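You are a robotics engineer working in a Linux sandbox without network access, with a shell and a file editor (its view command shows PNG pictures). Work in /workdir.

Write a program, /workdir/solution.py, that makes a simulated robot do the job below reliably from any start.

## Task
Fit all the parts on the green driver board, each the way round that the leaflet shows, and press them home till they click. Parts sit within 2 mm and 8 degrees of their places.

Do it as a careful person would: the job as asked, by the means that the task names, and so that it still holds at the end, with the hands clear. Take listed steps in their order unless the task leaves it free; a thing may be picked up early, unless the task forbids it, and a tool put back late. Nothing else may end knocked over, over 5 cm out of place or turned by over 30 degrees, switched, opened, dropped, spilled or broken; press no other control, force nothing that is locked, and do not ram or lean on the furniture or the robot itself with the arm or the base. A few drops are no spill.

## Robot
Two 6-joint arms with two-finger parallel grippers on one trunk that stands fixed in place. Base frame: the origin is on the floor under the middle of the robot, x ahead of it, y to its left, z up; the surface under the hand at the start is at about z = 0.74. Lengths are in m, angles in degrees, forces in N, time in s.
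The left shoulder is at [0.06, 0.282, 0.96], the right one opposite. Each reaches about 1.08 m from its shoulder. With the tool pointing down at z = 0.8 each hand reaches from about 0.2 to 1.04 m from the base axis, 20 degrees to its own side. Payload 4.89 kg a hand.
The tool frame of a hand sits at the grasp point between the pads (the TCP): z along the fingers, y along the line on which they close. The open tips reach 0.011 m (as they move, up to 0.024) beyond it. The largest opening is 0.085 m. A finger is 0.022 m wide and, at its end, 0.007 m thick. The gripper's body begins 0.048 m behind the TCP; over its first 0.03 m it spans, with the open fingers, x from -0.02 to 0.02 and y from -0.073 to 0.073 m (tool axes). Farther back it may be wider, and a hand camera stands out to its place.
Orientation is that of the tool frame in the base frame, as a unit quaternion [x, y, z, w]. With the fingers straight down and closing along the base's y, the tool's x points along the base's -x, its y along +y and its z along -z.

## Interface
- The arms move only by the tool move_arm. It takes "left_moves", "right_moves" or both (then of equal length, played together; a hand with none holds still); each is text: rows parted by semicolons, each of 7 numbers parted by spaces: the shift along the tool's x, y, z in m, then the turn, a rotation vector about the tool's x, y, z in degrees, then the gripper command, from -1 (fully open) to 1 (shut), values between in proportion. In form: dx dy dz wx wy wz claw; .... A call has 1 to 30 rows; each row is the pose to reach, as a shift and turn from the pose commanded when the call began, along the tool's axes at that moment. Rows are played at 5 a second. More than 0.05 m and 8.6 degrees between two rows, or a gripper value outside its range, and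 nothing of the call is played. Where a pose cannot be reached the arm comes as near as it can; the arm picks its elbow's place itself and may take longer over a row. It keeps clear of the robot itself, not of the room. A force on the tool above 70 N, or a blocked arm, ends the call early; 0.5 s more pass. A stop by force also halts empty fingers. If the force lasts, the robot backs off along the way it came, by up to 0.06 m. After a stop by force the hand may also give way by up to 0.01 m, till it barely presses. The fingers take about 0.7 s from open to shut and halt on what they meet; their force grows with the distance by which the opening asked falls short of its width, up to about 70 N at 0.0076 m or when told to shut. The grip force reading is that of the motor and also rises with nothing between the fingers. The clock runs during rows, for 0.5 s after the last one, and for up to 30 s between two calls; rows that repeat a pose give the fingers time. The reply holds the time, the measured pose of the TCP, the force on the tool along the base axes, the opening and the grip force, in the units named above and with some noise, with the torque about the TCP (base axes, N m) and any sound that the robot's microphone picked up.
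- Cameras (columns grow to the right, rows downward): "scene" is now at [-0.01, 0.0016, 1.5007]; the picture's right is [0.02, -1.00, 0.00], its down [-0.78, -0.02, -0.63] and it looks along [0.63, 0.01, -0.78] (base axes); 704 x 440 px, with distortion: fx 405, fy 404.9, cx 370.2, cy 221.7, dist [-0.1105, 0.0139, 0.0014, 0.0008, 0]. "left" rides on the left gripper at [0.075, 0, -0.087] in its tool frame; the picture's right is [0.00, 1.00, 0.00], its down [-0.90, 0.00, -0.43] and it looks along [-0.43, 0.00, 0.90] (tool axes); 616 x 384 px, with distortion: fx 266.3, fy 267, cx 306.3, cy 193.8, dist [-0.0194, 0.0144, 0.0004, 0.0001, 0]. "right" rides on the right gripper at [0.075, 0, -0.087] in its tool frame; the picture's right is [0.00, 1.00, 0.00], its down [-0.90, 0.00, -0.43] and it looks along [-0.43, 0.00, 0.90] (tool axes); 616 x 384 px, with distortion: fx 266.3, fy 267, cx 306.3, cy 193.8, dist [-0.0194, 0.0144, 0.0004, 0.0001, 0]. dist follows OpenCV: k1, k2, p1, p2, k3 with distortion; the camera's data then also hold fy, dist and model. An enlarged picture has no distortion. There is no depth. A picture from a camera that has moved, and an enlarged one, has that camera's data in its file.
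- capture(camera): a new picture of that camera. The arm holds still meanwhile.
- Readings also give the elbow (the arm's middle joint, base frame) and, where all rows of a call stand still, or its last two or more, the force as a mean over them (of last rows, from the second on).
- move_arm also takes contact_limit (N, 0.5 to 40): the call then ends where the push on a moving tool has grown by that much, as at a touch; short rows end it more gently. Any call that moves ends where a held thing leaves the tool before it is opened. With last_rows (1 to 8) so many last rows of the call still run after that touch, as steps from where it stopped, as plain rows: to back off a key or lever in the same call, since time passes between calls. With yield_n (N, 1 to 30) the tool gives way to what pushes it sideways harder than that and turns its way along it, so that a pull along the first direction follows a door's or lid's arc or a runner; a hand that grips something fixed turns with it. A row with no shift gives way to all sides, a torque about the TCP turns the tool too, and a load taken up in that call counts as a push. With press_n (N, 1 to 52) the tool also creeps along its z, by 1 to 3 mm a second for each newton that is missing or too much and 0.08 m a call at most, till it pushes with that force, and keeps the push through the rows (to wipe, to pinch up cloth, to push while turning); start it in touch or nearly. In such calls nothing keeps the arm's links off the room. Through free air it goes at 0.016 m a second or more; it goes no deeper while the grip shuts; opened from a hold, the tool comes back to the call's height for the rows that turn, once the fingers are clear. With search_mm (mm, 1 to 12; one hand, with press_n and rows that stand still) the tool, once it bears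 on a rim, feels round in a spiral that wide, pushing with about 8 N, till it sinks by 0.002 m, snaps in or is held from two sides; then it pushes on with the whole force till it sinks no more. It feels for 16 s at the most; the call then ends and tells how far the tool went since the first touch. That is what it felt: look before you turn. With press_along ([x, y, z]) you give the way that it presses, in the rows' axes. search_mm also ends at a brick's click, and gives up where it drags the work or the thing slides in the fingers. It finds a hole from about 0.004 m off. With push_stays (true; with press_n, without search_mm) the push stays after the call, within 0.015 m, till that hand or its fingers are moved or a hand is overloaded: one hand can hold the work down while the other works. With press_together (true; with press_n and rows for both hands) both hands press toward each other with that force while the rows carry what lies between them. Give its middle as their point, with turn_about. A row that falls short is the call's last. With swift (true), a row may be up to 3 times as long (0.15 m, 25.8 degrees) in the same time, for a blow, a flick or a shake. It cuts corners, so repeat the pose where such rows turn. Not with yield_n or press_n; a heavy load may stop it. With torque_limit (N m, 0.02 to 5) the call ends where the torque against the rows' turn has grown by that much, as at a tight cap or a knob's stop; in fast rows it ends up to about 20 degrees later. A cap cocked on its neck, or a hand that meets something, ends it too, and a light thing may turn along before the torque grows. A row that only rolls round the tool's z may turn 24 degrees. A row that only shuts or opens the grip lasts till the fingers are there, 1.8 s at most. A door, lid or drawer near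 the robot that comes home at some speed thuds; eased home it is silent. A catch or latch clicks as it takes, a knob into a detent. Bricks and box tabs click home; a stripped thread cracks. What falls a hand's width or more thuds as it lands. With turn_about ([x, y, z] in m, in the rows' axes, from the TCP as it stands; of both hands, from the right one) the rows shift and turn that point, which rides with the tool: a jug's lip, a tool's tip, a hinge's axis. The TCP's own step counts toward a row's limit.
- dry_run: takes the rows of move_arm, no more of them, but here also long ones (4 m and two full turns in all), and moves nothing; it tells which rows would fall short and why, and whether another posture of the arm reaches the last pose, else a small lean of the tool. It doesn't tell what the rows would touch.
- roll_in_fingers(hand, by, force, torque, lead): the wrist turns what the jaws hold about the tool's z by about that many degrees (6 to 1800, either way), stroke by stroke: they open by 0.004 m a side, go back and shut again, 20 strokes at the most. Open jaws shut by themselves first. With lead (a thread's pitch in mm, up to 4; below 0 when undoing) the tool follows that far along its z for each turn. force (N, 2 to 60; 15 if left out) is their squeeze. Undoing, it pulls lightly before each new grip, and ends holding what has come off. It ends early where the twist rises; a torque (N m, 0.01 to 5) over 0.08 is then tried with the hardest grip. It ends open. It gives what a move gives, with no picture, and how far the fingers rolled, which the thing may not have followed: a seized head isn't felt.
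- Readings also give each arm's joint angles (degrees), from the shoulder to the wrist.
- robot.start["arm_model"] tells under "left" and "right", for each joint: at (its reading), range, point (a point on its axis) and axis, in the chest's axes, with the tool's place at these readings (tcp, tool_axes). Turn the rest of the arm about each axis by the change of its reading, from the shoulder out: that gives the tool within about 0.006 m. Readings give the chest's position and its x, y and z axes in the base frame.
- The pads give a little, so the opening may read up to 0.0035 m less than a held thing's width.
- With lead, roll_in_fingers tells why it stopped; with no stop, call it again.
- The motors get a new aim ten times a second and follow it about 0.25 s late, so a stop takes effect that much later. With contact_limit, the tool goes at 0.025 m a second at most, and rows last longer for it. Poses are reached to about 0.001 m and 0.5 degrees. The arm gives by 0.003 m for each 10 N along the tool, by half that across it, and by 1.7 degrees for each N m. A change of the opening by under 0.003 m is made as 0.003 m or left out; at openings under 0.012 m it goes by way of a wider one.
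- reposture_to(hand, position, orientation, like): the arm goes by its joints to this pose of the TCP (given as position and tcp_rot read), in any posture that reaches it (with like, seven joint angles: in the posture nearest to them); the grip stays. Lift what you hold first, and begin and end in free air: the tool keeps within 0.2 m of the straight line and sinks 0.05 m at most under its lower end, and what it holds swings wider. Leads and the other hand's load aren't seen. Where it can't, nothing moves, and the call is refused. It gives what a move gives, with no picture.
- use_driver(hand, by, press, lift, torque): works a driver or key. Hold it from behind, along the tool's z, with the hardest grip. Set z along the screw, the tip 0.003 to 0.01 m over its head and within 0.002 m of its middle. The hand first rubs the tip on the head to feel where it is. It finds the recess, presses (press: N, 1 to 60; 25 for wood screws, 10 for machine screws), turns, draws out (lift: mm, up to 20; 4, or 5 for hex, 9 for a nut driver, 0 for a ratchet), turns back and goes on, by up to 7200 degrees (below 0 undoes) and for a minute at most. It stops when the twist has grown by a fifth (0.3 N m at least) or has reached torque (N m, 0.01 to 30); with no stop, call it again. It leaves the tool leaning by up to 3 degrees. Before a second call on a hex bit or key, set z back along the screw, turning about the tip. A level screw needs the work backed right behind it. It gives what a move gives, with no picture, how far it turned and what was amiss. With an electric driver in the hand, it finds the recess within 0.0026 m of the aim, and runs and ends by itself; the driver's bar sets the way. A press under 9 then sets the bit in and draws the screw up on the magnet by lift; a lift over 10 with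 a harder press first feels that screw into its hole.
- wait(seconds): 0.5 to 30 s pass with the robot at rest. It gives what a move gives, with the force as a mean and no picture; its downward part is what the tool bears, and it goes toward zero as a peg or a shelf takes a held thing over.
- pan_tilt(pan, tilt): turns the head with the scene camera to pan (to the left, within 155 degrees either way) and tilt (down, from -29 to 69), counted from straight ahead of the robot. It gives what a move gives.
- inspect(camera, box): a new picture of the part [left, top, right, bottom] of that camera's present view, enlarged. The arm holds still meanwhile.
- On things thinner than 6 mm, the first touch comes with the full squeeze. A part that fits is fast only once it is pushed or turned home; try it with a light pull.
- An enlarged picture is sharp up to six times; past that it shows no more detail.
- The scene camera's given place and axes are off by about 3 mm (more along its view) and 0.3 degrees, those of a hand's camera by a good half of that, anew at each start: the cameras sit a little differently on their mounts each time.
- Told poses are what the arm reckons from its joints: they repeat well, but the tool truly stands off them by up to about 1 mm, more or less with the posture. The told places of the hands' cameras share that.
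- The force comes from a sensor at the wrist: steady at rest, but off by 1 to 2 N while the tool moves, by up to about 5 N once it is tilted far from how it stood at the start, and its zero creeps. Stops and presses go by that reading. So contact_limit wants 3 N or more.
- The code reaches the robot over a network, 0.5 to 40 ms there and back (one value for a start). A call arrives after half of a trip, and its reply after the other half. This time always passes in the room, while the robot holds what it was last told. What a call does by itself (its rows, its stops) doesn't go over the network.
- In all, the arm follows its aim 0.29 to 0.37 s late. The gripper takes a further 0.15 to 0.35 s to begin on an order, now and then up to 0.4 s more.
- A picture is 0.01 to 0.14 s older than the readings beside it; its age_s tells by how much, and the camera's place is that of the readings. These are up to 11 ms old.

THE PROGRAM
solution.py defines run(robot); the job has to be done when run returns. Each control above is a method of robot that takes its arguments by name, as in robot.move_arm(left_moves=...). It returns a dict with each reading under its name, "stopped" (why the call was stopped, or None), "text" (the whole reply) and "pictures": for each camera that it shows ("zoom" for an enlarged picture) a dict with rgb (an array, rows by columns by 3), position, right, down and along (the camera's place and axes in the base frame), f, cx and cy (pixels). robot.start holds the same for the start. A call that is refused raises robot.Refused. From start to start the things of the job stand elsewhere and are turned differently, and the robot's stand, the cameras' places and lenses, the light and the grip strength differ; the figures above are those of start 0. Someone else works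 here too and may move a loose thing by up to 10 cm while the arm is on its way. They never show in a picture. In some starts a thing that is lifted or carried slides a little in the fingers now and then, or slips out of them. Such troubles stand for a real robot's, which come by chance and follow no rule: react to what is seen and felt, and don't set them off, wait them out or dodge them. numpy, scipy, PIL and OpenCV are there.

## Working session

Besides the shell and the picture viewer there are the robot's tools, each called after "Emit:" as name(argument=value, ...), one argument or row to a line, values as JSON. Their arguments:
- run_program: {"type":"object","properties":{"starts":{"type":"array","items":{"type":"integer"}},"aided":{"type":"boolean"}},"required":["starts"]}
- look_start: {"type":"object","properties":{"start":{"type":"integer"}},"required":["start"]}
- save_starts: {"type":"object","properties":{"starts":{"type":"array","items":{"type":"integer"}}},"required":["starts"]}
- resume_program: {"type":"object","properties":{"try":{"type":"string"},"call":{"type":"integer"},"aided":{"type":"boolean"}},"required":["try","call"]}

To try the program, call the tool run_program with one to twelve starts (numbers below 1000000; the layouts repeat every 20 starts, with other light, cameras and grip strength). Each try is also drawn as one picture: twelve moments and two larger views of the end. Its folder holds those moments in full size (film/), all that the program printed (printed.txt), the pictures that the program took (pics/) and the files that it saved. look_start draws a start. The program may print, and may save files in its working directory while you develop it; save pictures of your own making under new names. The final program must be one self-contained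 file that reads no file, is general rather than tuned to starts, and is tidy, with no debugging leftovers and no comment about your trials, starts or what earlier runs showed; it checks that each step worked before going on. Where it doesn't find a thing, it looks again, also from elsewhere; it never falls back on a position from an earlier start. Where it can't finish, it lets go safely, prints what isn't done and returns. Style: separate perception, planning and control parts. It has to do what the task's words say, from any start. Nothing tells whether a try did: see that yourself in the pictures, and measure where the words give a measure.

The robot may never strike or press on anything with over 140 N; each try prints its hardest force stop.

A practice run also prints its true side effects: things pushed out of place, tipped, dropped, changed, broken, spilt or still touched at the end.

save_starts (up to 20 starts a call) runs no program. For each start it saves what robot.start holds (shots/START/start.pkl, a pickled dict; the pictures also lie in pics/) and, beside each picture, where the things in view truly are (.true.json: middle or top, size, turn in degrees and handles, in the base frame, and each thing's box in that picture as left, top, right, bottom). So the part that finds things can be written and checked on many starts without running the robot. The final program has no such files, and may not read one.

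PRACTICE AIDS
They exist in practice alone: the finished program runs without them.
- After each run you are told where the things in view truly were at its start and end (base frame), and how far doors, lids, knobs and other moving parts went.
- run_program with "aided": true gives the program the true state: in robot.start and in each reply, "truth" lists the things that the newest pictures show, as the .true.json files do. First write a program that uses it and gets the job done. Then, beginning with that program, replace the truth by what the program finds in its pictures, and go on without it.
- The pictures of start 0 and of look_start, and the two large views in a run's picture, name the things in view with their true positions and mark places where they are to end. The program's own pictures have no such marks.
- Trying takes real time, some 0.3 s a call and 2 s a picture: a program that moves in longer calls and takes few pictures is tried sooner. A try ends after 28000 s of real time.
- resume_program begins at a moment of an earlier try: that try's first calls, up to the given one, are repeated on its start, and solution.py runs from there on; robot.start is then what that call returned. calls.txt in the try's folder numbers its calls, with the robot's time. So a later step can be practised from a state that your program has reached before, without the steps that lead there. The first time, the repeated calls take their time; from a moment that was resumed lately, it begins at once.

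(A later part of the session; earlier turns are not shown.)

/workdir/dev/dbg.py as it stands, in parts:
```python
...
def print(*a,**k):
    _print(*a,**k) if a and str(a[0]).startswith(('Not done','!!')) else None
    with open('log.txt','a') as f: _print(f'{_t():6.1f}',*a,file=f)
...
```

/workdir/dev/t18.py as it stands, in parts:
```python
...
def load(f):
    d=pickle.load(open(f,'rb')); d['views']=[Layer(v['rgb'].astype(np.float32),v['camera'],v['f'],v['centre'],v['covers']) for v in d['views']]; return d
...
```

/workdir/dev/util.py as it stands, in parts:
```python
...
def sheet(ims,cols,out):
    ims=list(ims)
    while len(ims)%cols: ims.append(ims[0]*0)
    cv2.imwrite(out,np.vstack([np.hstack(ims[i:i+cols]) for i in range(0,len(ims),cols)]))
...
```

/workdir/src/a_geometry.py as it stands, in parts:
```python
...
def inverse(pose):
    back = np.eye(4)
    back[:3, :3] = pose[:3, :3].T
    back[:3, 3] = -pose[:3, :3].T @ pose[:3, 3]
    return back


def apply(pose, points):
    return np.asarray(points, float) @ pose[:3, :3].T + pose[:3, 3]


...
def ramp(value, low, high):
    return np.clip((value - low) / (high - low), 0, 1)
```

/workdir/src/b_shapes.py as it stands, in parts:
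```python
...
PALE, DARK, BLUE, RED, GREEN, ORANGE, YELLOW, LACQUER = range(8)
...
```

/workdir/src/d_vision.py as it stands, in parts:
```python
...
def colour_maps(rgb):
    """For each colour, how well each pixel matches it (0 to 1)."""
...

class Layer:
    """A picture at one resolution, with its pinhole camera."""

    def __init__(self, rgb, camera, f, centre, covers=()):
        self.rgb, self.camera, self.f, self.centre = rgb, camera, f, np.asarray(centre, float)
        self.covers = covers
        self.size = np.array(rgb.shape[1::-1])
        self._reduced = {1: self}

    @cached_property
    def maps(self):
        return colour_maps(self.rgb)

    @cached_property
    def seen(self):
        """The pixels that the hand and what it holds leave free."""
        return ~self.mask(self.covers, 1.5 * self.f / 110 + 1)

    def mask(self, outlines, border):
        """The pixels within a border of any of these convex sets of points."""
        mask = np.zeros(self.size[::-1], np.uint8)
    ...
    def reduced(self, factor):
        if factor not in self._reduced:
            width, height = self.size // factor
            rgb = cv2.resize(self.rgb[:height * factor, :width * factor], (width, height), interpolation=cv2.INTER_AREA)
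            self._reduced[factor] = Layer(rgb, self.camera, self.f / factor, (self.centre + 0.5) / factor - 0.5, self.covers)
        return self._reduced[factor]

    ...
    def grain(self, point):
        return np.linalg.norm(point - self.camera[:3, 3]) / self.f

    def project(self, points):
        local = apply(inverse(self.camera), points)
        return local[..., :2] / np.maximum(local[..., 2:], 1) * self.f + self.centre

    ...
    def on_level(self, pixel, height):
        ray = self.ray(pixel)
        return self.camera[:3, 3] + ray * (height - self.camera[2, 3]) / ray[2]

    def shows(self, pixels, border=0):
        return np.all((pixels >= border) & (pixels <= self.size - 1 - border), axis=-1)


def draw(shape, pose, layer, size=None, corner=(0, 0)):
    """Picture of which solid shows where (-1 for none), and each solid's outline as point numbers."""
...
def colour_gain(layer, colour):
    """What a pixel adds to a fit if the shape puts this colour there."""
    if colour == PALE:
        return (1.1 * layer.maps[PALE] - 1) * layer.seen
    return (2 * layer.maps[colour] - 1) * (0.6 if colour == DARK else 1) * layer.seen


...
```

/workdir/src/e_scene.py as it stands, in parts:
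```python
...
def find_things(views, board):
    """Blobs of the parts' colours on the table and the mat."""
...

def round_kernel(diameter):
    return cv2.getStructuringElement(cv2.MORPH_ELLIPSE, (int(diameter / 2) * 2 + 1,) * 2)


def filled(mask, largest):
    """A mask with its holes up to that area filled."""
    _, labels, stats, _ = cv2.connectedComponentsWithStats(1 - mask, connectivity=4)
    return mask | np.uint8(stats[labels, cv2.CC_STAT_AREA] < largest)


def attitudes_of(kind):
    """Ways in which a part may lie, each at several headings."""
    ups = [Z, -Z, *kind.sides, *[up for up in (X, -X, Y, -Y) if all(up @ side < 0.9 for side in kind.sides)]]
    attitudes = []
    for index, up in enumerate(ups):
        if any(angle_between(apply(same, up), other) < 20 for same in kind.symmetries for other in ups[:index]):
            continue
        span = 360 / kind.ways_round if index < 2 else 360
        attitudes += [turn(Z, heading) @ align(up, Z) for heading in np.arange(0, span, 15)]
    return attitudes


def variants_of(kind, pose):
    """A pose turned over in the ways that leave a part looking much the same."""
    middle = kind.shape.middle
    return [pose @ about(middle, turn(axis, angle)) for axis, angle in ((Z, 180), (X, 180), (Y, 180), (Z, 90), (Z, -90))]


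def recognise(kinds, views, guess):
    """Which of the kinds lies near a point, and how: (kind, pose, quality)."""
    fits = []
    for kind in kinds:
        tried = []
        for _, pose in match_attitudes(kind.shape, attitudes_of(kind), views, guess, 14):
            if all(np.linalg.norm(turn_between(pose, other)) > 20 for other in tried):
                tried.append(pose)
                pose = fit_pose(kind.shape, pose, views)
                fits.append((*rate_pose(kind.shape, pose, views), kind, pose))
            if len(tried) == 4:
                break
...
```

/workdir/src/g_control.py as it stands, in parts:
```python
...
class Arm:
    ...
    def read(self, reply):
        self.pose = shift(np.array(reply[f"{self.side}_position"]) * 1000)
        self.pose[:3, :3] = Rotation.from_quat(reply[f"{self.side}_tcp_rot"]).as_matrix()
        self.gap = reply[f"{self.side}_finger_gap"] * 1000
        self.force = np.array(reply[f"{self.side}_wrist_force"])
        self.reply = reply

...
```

View /workdir/tmp/a.png

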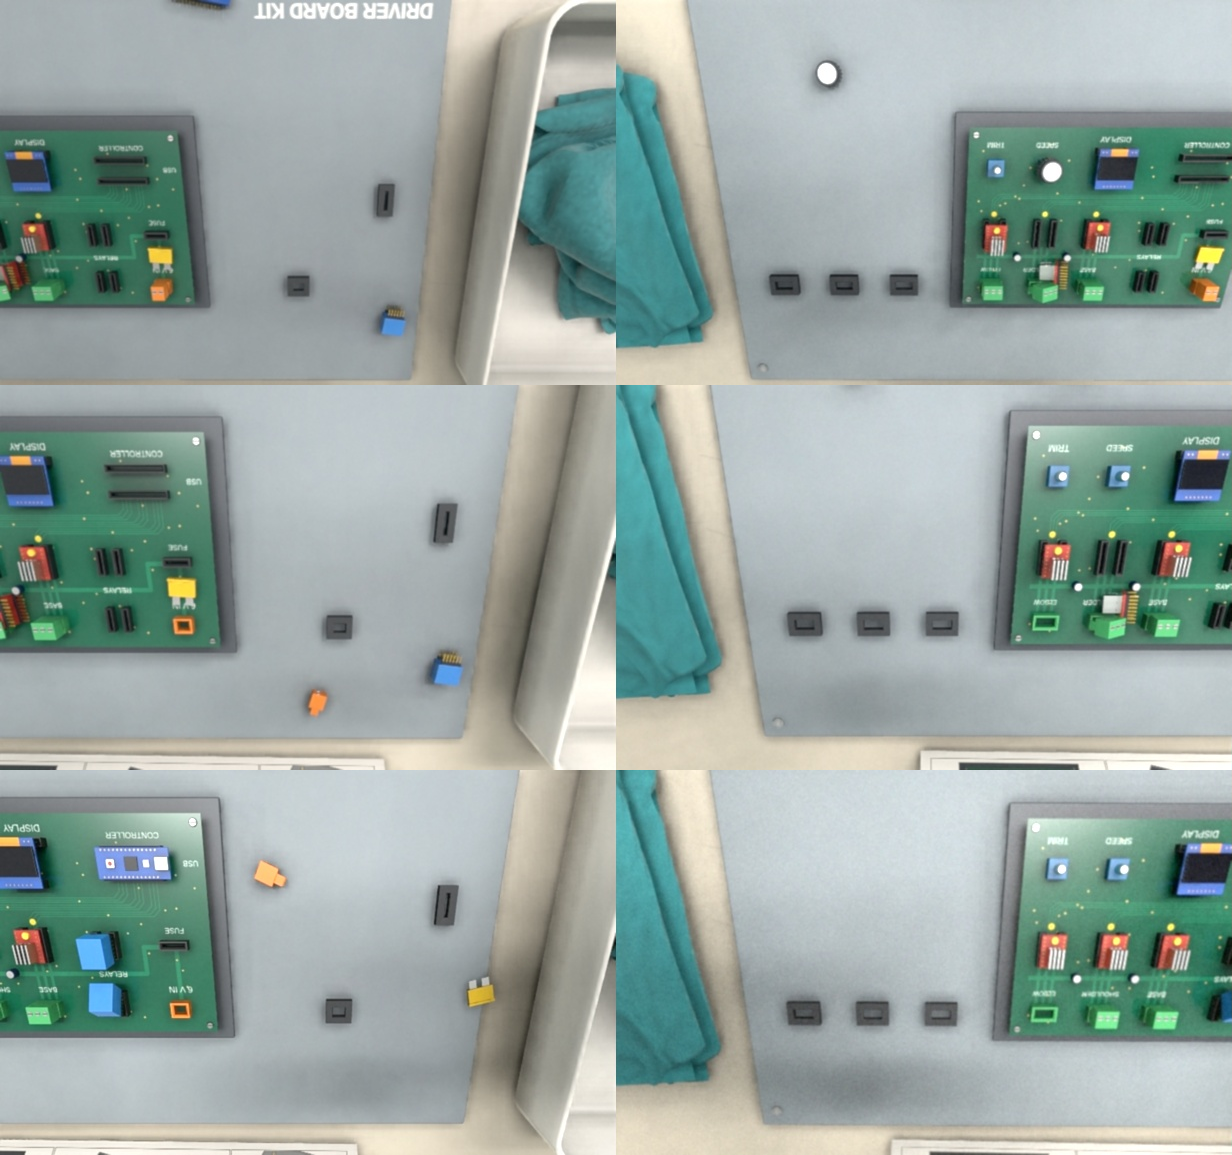

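```bash
cd /workdir; cp -r src src_v1; python - <<'E'
import re
p='src/d_vision.py'; s=open(p).read()
s=s.replace('''class Layer:
    """A picture at one resolution, with its pinhole camera."""

    def __init__(self, rgb, camera, f, centre, covers=()):
        self.rgb, self.camera, self.f, self.centre = rgb, camera, f, np.asarray(centre, float)
        self.covers = covers
        self.size = np.array(rgb.shape[1::-1])
        self._reduced = {1: self}

    @cached_property
    def maps(self):
        return colour_maps(self.rgb)
''','''def round_kernel(diameter):
    return cv2.getStructuringElement(cv2.MORPH_ELLIPSE, (int(diameter / 2) * 2 + 1,) * 2)


class Layer:
    """A picture at one resolution, with its pinhole camera.

    Covers are convex sets of points that hide what is behind them; the backdrop is a shape
    that is known to be in the room, with its pose.
    """

    def __init__(self, rgb, camera, f, centre, covers=(), backdrop=None):
        self.rgb, self.camera, self.f, self.centre = rgb, camera, f, np.asarray(centre, float)
        self.covers, self.backdrop = covers, backdrop
        self.size = np.array(rgb.shape[1::-1])
        self._reduced = {1: self}

    @cached_property
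    def maps(self):
        maps = colour_maps(self.rgb)
        lacquer = self.expected[LACQUER] & (maps[GREEN] > 0.5)
        if lacquer.any():  # The board is a bluer green than the plugs.
            hue = cv2.cvtColor(self.rgb, cv2.COLOR_RGB2HSV)[..., 0]
            usual = np.clip(np.median(hue[lacquer]), 146, 160)
            maps[GREEN] *= 1 - self.expected[LACQUER] * ramp(hue, usual - 12, usual - 6)
        return maps

    @cached_property
    def expected(self):
        """For each colour, the pixels where the backdrop shows it anyway."""
        masks = np.zeros((8, *self.size[::-1]), bool)
        if self.backdrop:
            shape, pose = self.backdrop
            canvas, _ = draw(shape, pose, self)
            kernel = round_kernel(3.5 / self.grain(self.on_level(self.size / 2, pose[2, 3])))
            for colour in set(shape.colours) - {PALE}:
                masks[colour] = cv2.dilate(np.uint8((canvas >= 0) & (shape.colours[canvas] == colour)), kernel)
        return masks
''')
s=s.replace('''            self._reduced[factor] = Layer(rgb, self.camera, self.f / factor, (self.centre + 0.5) / factor - 0.5, self.covers)''','''            self._reduced[factor] = Layer(rgb, self.camera, self.f / factor, (self.centre + 0.5) / factor - 0.5,
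                                          self.covers, self.backdrop)''')
s=s.replace('''    return (2 * layer.maps[colour] - 1) * (0.6 if colour == DARK else 1) * layer.seen''','''    return (2 * layer.maps[colour] - 1) * (0.6 if colour == DARK else 1) * (layer.seen & ~layer.expected[colour])''')
open(p,'w').write(s)
p='src/e_scene.py'; s=open(p).read()
s=s.replace('''def round_kernel(diameter):
    return cv2.getStructuringElement(cv2.MORPH_ELLIPSE, (int(diameter / 2) * 2 + 1,) * 2)


''','')
open(p,'w').write(s)
E
cat dev/lib.py; cat > dev/t23.py <<'E'
from t18 import *
for f in sorted(glob.glob('../runs/01[012]*/d002_survey.pkl')):
    d=load(f); th=find_things(d['views'],d['board'])
    print(f[8:18],len(th),sorted([(x.colour,*np.round(apply(inverse(d['board']),x.middle)[:2]).astype(int).tolist(),round(x.length)) for x in th]))
E
cd dev; python t23.py
```

```text
import glob,os
for _f in sorted(glob.glob('/workdir/src/[a-z]_*.py')):
    exec(compile(open(_f).read(),_f,'exec'))
010_start0 13 [(1, 105, -241, 21), (2, -220, 111, 32), (2, -202, -158, 47), (2, -160, 35, 27), (2, -111, -176, 42), (3, 82, 136, 29), (3, 187, 27, 23), (3, 235, 106, 27), (4, 21, 125, 27), (4, 180, 88, 24), (4, 267, 150, 25), (5, -151, -34, 20), (6, -303, 47, 24)]
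010_start8 13 [(1, 75, -111, 18), (2, -287, -115, 40), (2, -281, 91, 32), (2, -170, 89, 28), (2, -128, -147, 49), (3, -57, 130, 21), (3, 162, -13, 27), (3, 264, 147, 29), (4, 23, 111, 27), (4, 213, 102, 26), (4, 241, 17, 24), (5, -181, 120, 23), (6, -224, 72, 20)]
011_start2 13 [(1, 40, -203, 23), (2, -288, -131, 40), (2, -270, 121, 34), (2, -175, 18, 27), (2, -99, -118, 49), (3, 146, 132, 28), (3, 209, -59, 24), (3, 256, 30, 26), (4, 91, 113, 25), (4, 203, 17, 24), (4, 274, 126, 27), (5, 9, 116, 24), (6, -220, 133, 21)]
011_start3 14 [(1, 87, -267, 17), (1, 169, -144, 21), (2, -217, 129, 30), (2, -157, 85, 29), (2, -111, -210, 38), (2, 20, -140, 53), (3, -8, 113, 29), (3, 57, 132, 25), (3, 279, 107, 23), (4, -165, 38, 23), (4, 169, 27, 24), (4, 263, -57, 24), (5, -42, 116, 22), (6, -231, 59, 22)]
011_start5 14 [(1, 147, -93, 19), (1, 182, -204, 20), (2, -290, 50, 33), (2, -286, -106, 41), (2, -175, 83, 28), (2, 53, -135, 47), (3, 99, 122, 28), (3, 182, -63, 25), (3, 249, 26, 26), (4, 172, 97, 25), (4, 183, 52, 25), (4, 272, -63, 25), (5, -93, 109, 23), (6, -250, 43, 21)]
011_start8 14 [(1, 75, -110, 19), (1, 216, -92, 17), (2, -287, -116, 40), (2, -281, 92, 32), (2, -170, 89, 27), (2, -128, -147, 47), (3, -57, 130, 20), (3, 162, -13, 27), (3, 264, 147, 29), (4, 23, 111, 27), (4, 213, 103, 25), (4, 241, 18, 23), (5, -181, 120, 23), (6, -225, 72, 20)]
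012_start2 13 [(1, 40, -202, 23), (2, -287, -131, 39), (2, -269, 121, 34), (2, -175, 18, 26), (2, -99, -118, 49), (3, 146, 131, 27), (3, 210, -59, 24), (3, 256, 30, 26), (4, 91, 113, 25), (4, 203, 17, 24), (4, 275, 126, 27), (5, 9, 116, 24), (6, -220, 132, 22)]
012_start3 14 [(1, 87, -267, 18), (1, 168, -145, 21), (2, -217, 129, 30), (2, -157, 85, 29), (2, -111, -210, 38), (2, 19, -140, 53), (3, -8, 114, 29), (3, 57, 132, 26), (3, 279, 107, 22), (4, -166, 38, 24), (4, 169, 27, 24), (4, 262, -56, 24), (5, -42, 117, 22), (6, -231, 60, 21)]
012_start8 14 [(1, 75, -111, 19), (1, 216, -92, 17), (2, -287, -116, 40), (2, -281, 92, 32), (2, -170, 89, 28), (2, -128, -147, 48), (3, -57, 130, 20), (3, 162, -13, 27), (3, 268, 147, 26), (4, 24, 111, 27), (4, 212, 103, 25), (4, 241, 17, 24), (5, -181, 121, 23), (6, -224, 72, 20)]
```

```bash
cd /workdir/dev; cat > t24.py <<'E'
from t18 import *
ims=[]
for run,pts in (('010_start0',[(100,-133)]),('010_start8',[(216,-92),(75,-111)]),('011_start2',[None]),('011_start3',[(87,-267),(169,-144)])):
    d=load(f'../runs/{run}/d002_survey.pkl')
    if pts==[None]:
        import json
        t=json.load(open(glob.glob('../shots/2/pics/*scene.true.json')[0])); t=t if isinstance(t,list) else t['things']
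        pts=[apply(inverse(d['board']),np.array(x['middle'])*1000)[:2] for x in t if 'knob' in x['name']]
    for p in pts:
        for v in d['views']:
            c=v.project(apply(d['board'],(*p,15)))
            if v.shows(c):
                im=cv2.getRectSubPix(v.rgb,(70,70),tuple(map(float,c))); val=v.rgb.max(2)
                grain=v.grain(v.on_level(v.size/2,740)); sur=cv2.medianBlur(np.uint8(np.clip(val,0,255)),int(32/grain)*2+1)
                r=cv2.getRectSubPix(val/sur,(70,70),tuple(map(float,c)))
                m=np.dstack([r<0.68,r<0.8,r>1.2])*255.
                ims.append(cv2.resize(np.vstack([im[:,:,::-1],m]).astype(np.uint8),None,fx=2.5,fy=2.5))
sheet(ims,8,'../tmp/a.png')
E
python t24.py
```

```text
Traceback (most recent call last):
  File "/workdir/dev/t24.py", line 8, in <module>
    pts=[apply(inverse(d['board']),np.array(x['middle'])*1000)[:2] for x in t if 'knob' in x['name']]
                                            ~^^^^^^^^^^
KeyError: 'middle'
```

View /workdir/tmp/a.png

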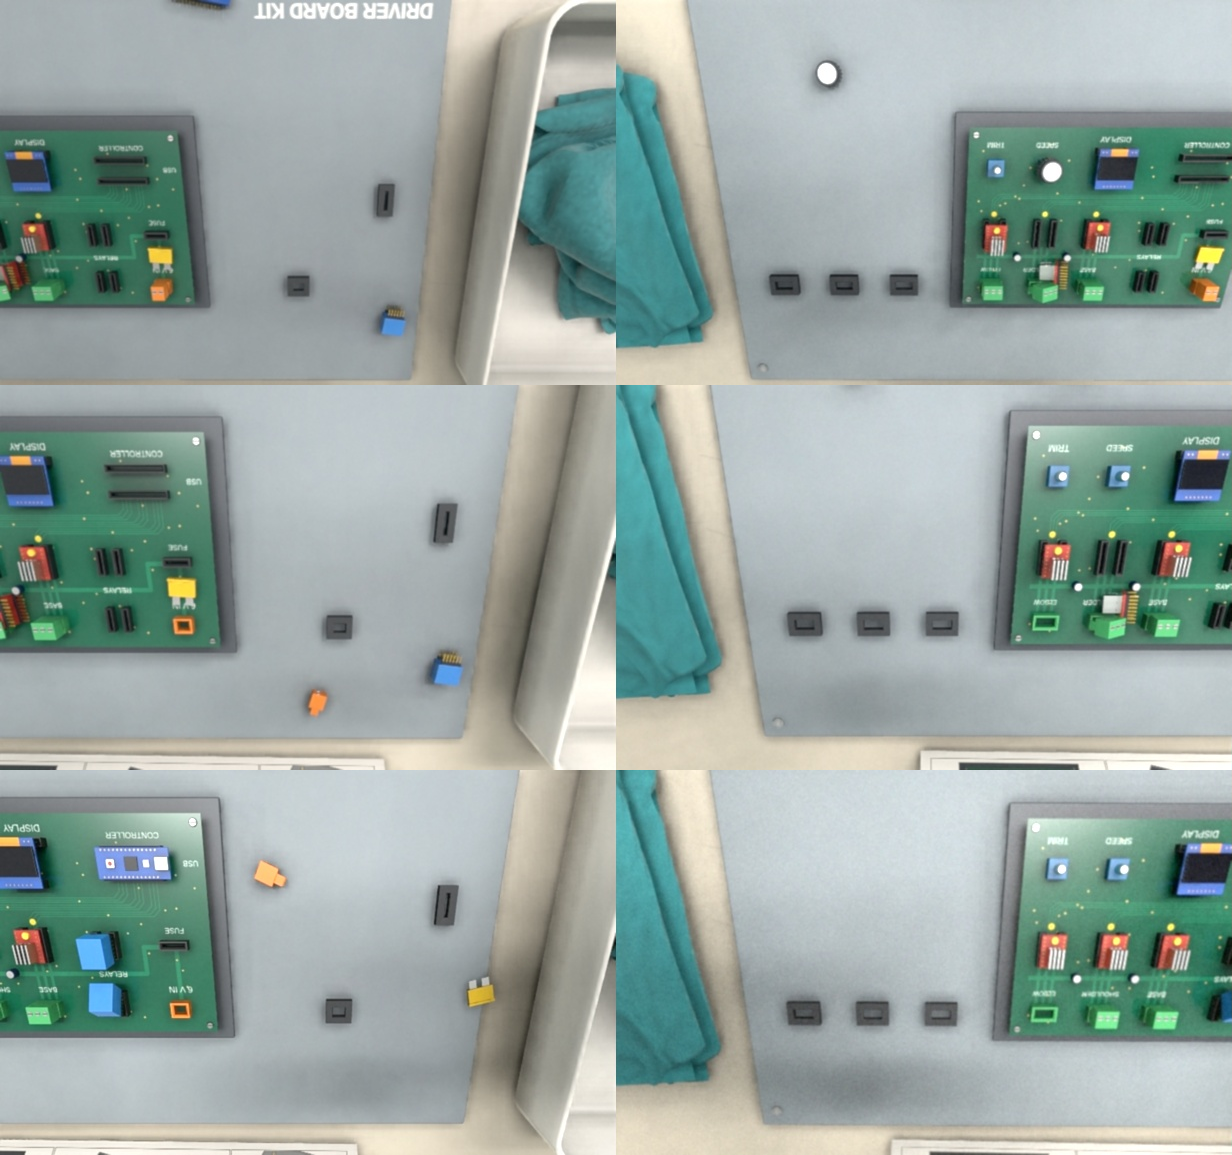

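```bash
cd /workdir/dev; cat data.py | head -20; python - <<'E'
import json,glob
t=json.load(open(glob.glob('../shots/2/pics/*scene.true.json')[0])); t=t if isinstance(t,list) else t['things']
for x in t:
    if 'knob' in x['name'] or 'basket' in x['name'] : print({k:v for k,v in x.items() if k not in('box',)})
E
```

```text
import pickle,glob,re
def load(s): return pickle.load(open(f'/workdir/runs/008_start{s}/data.pkl','rb'))
STARTS=[1,4,7,8,10,12,13,15,17,18]
{'name': 'black knob', 'centre': [0.59, -0.022, 0.755], 'size': [0.017, 0.017, 0.015], 'yaw': -115.0, 'tilt': 0, 'foot_top_z': [0.748, 0.763]}
{'name': 'black knob', 'centre': [0.507, 0.016, 0.747], 'size': [0.017, 0.017, 0.015], 'yaw': -164.0, 'tilt': 0, 'foot_top_z': [0.74, 0.755]}
```

```bash
cd /workdir/dev; sed -i "s/x\['middle'\]/x['centre']/" t24.py; python t24.py
```

```text
(no output)
```

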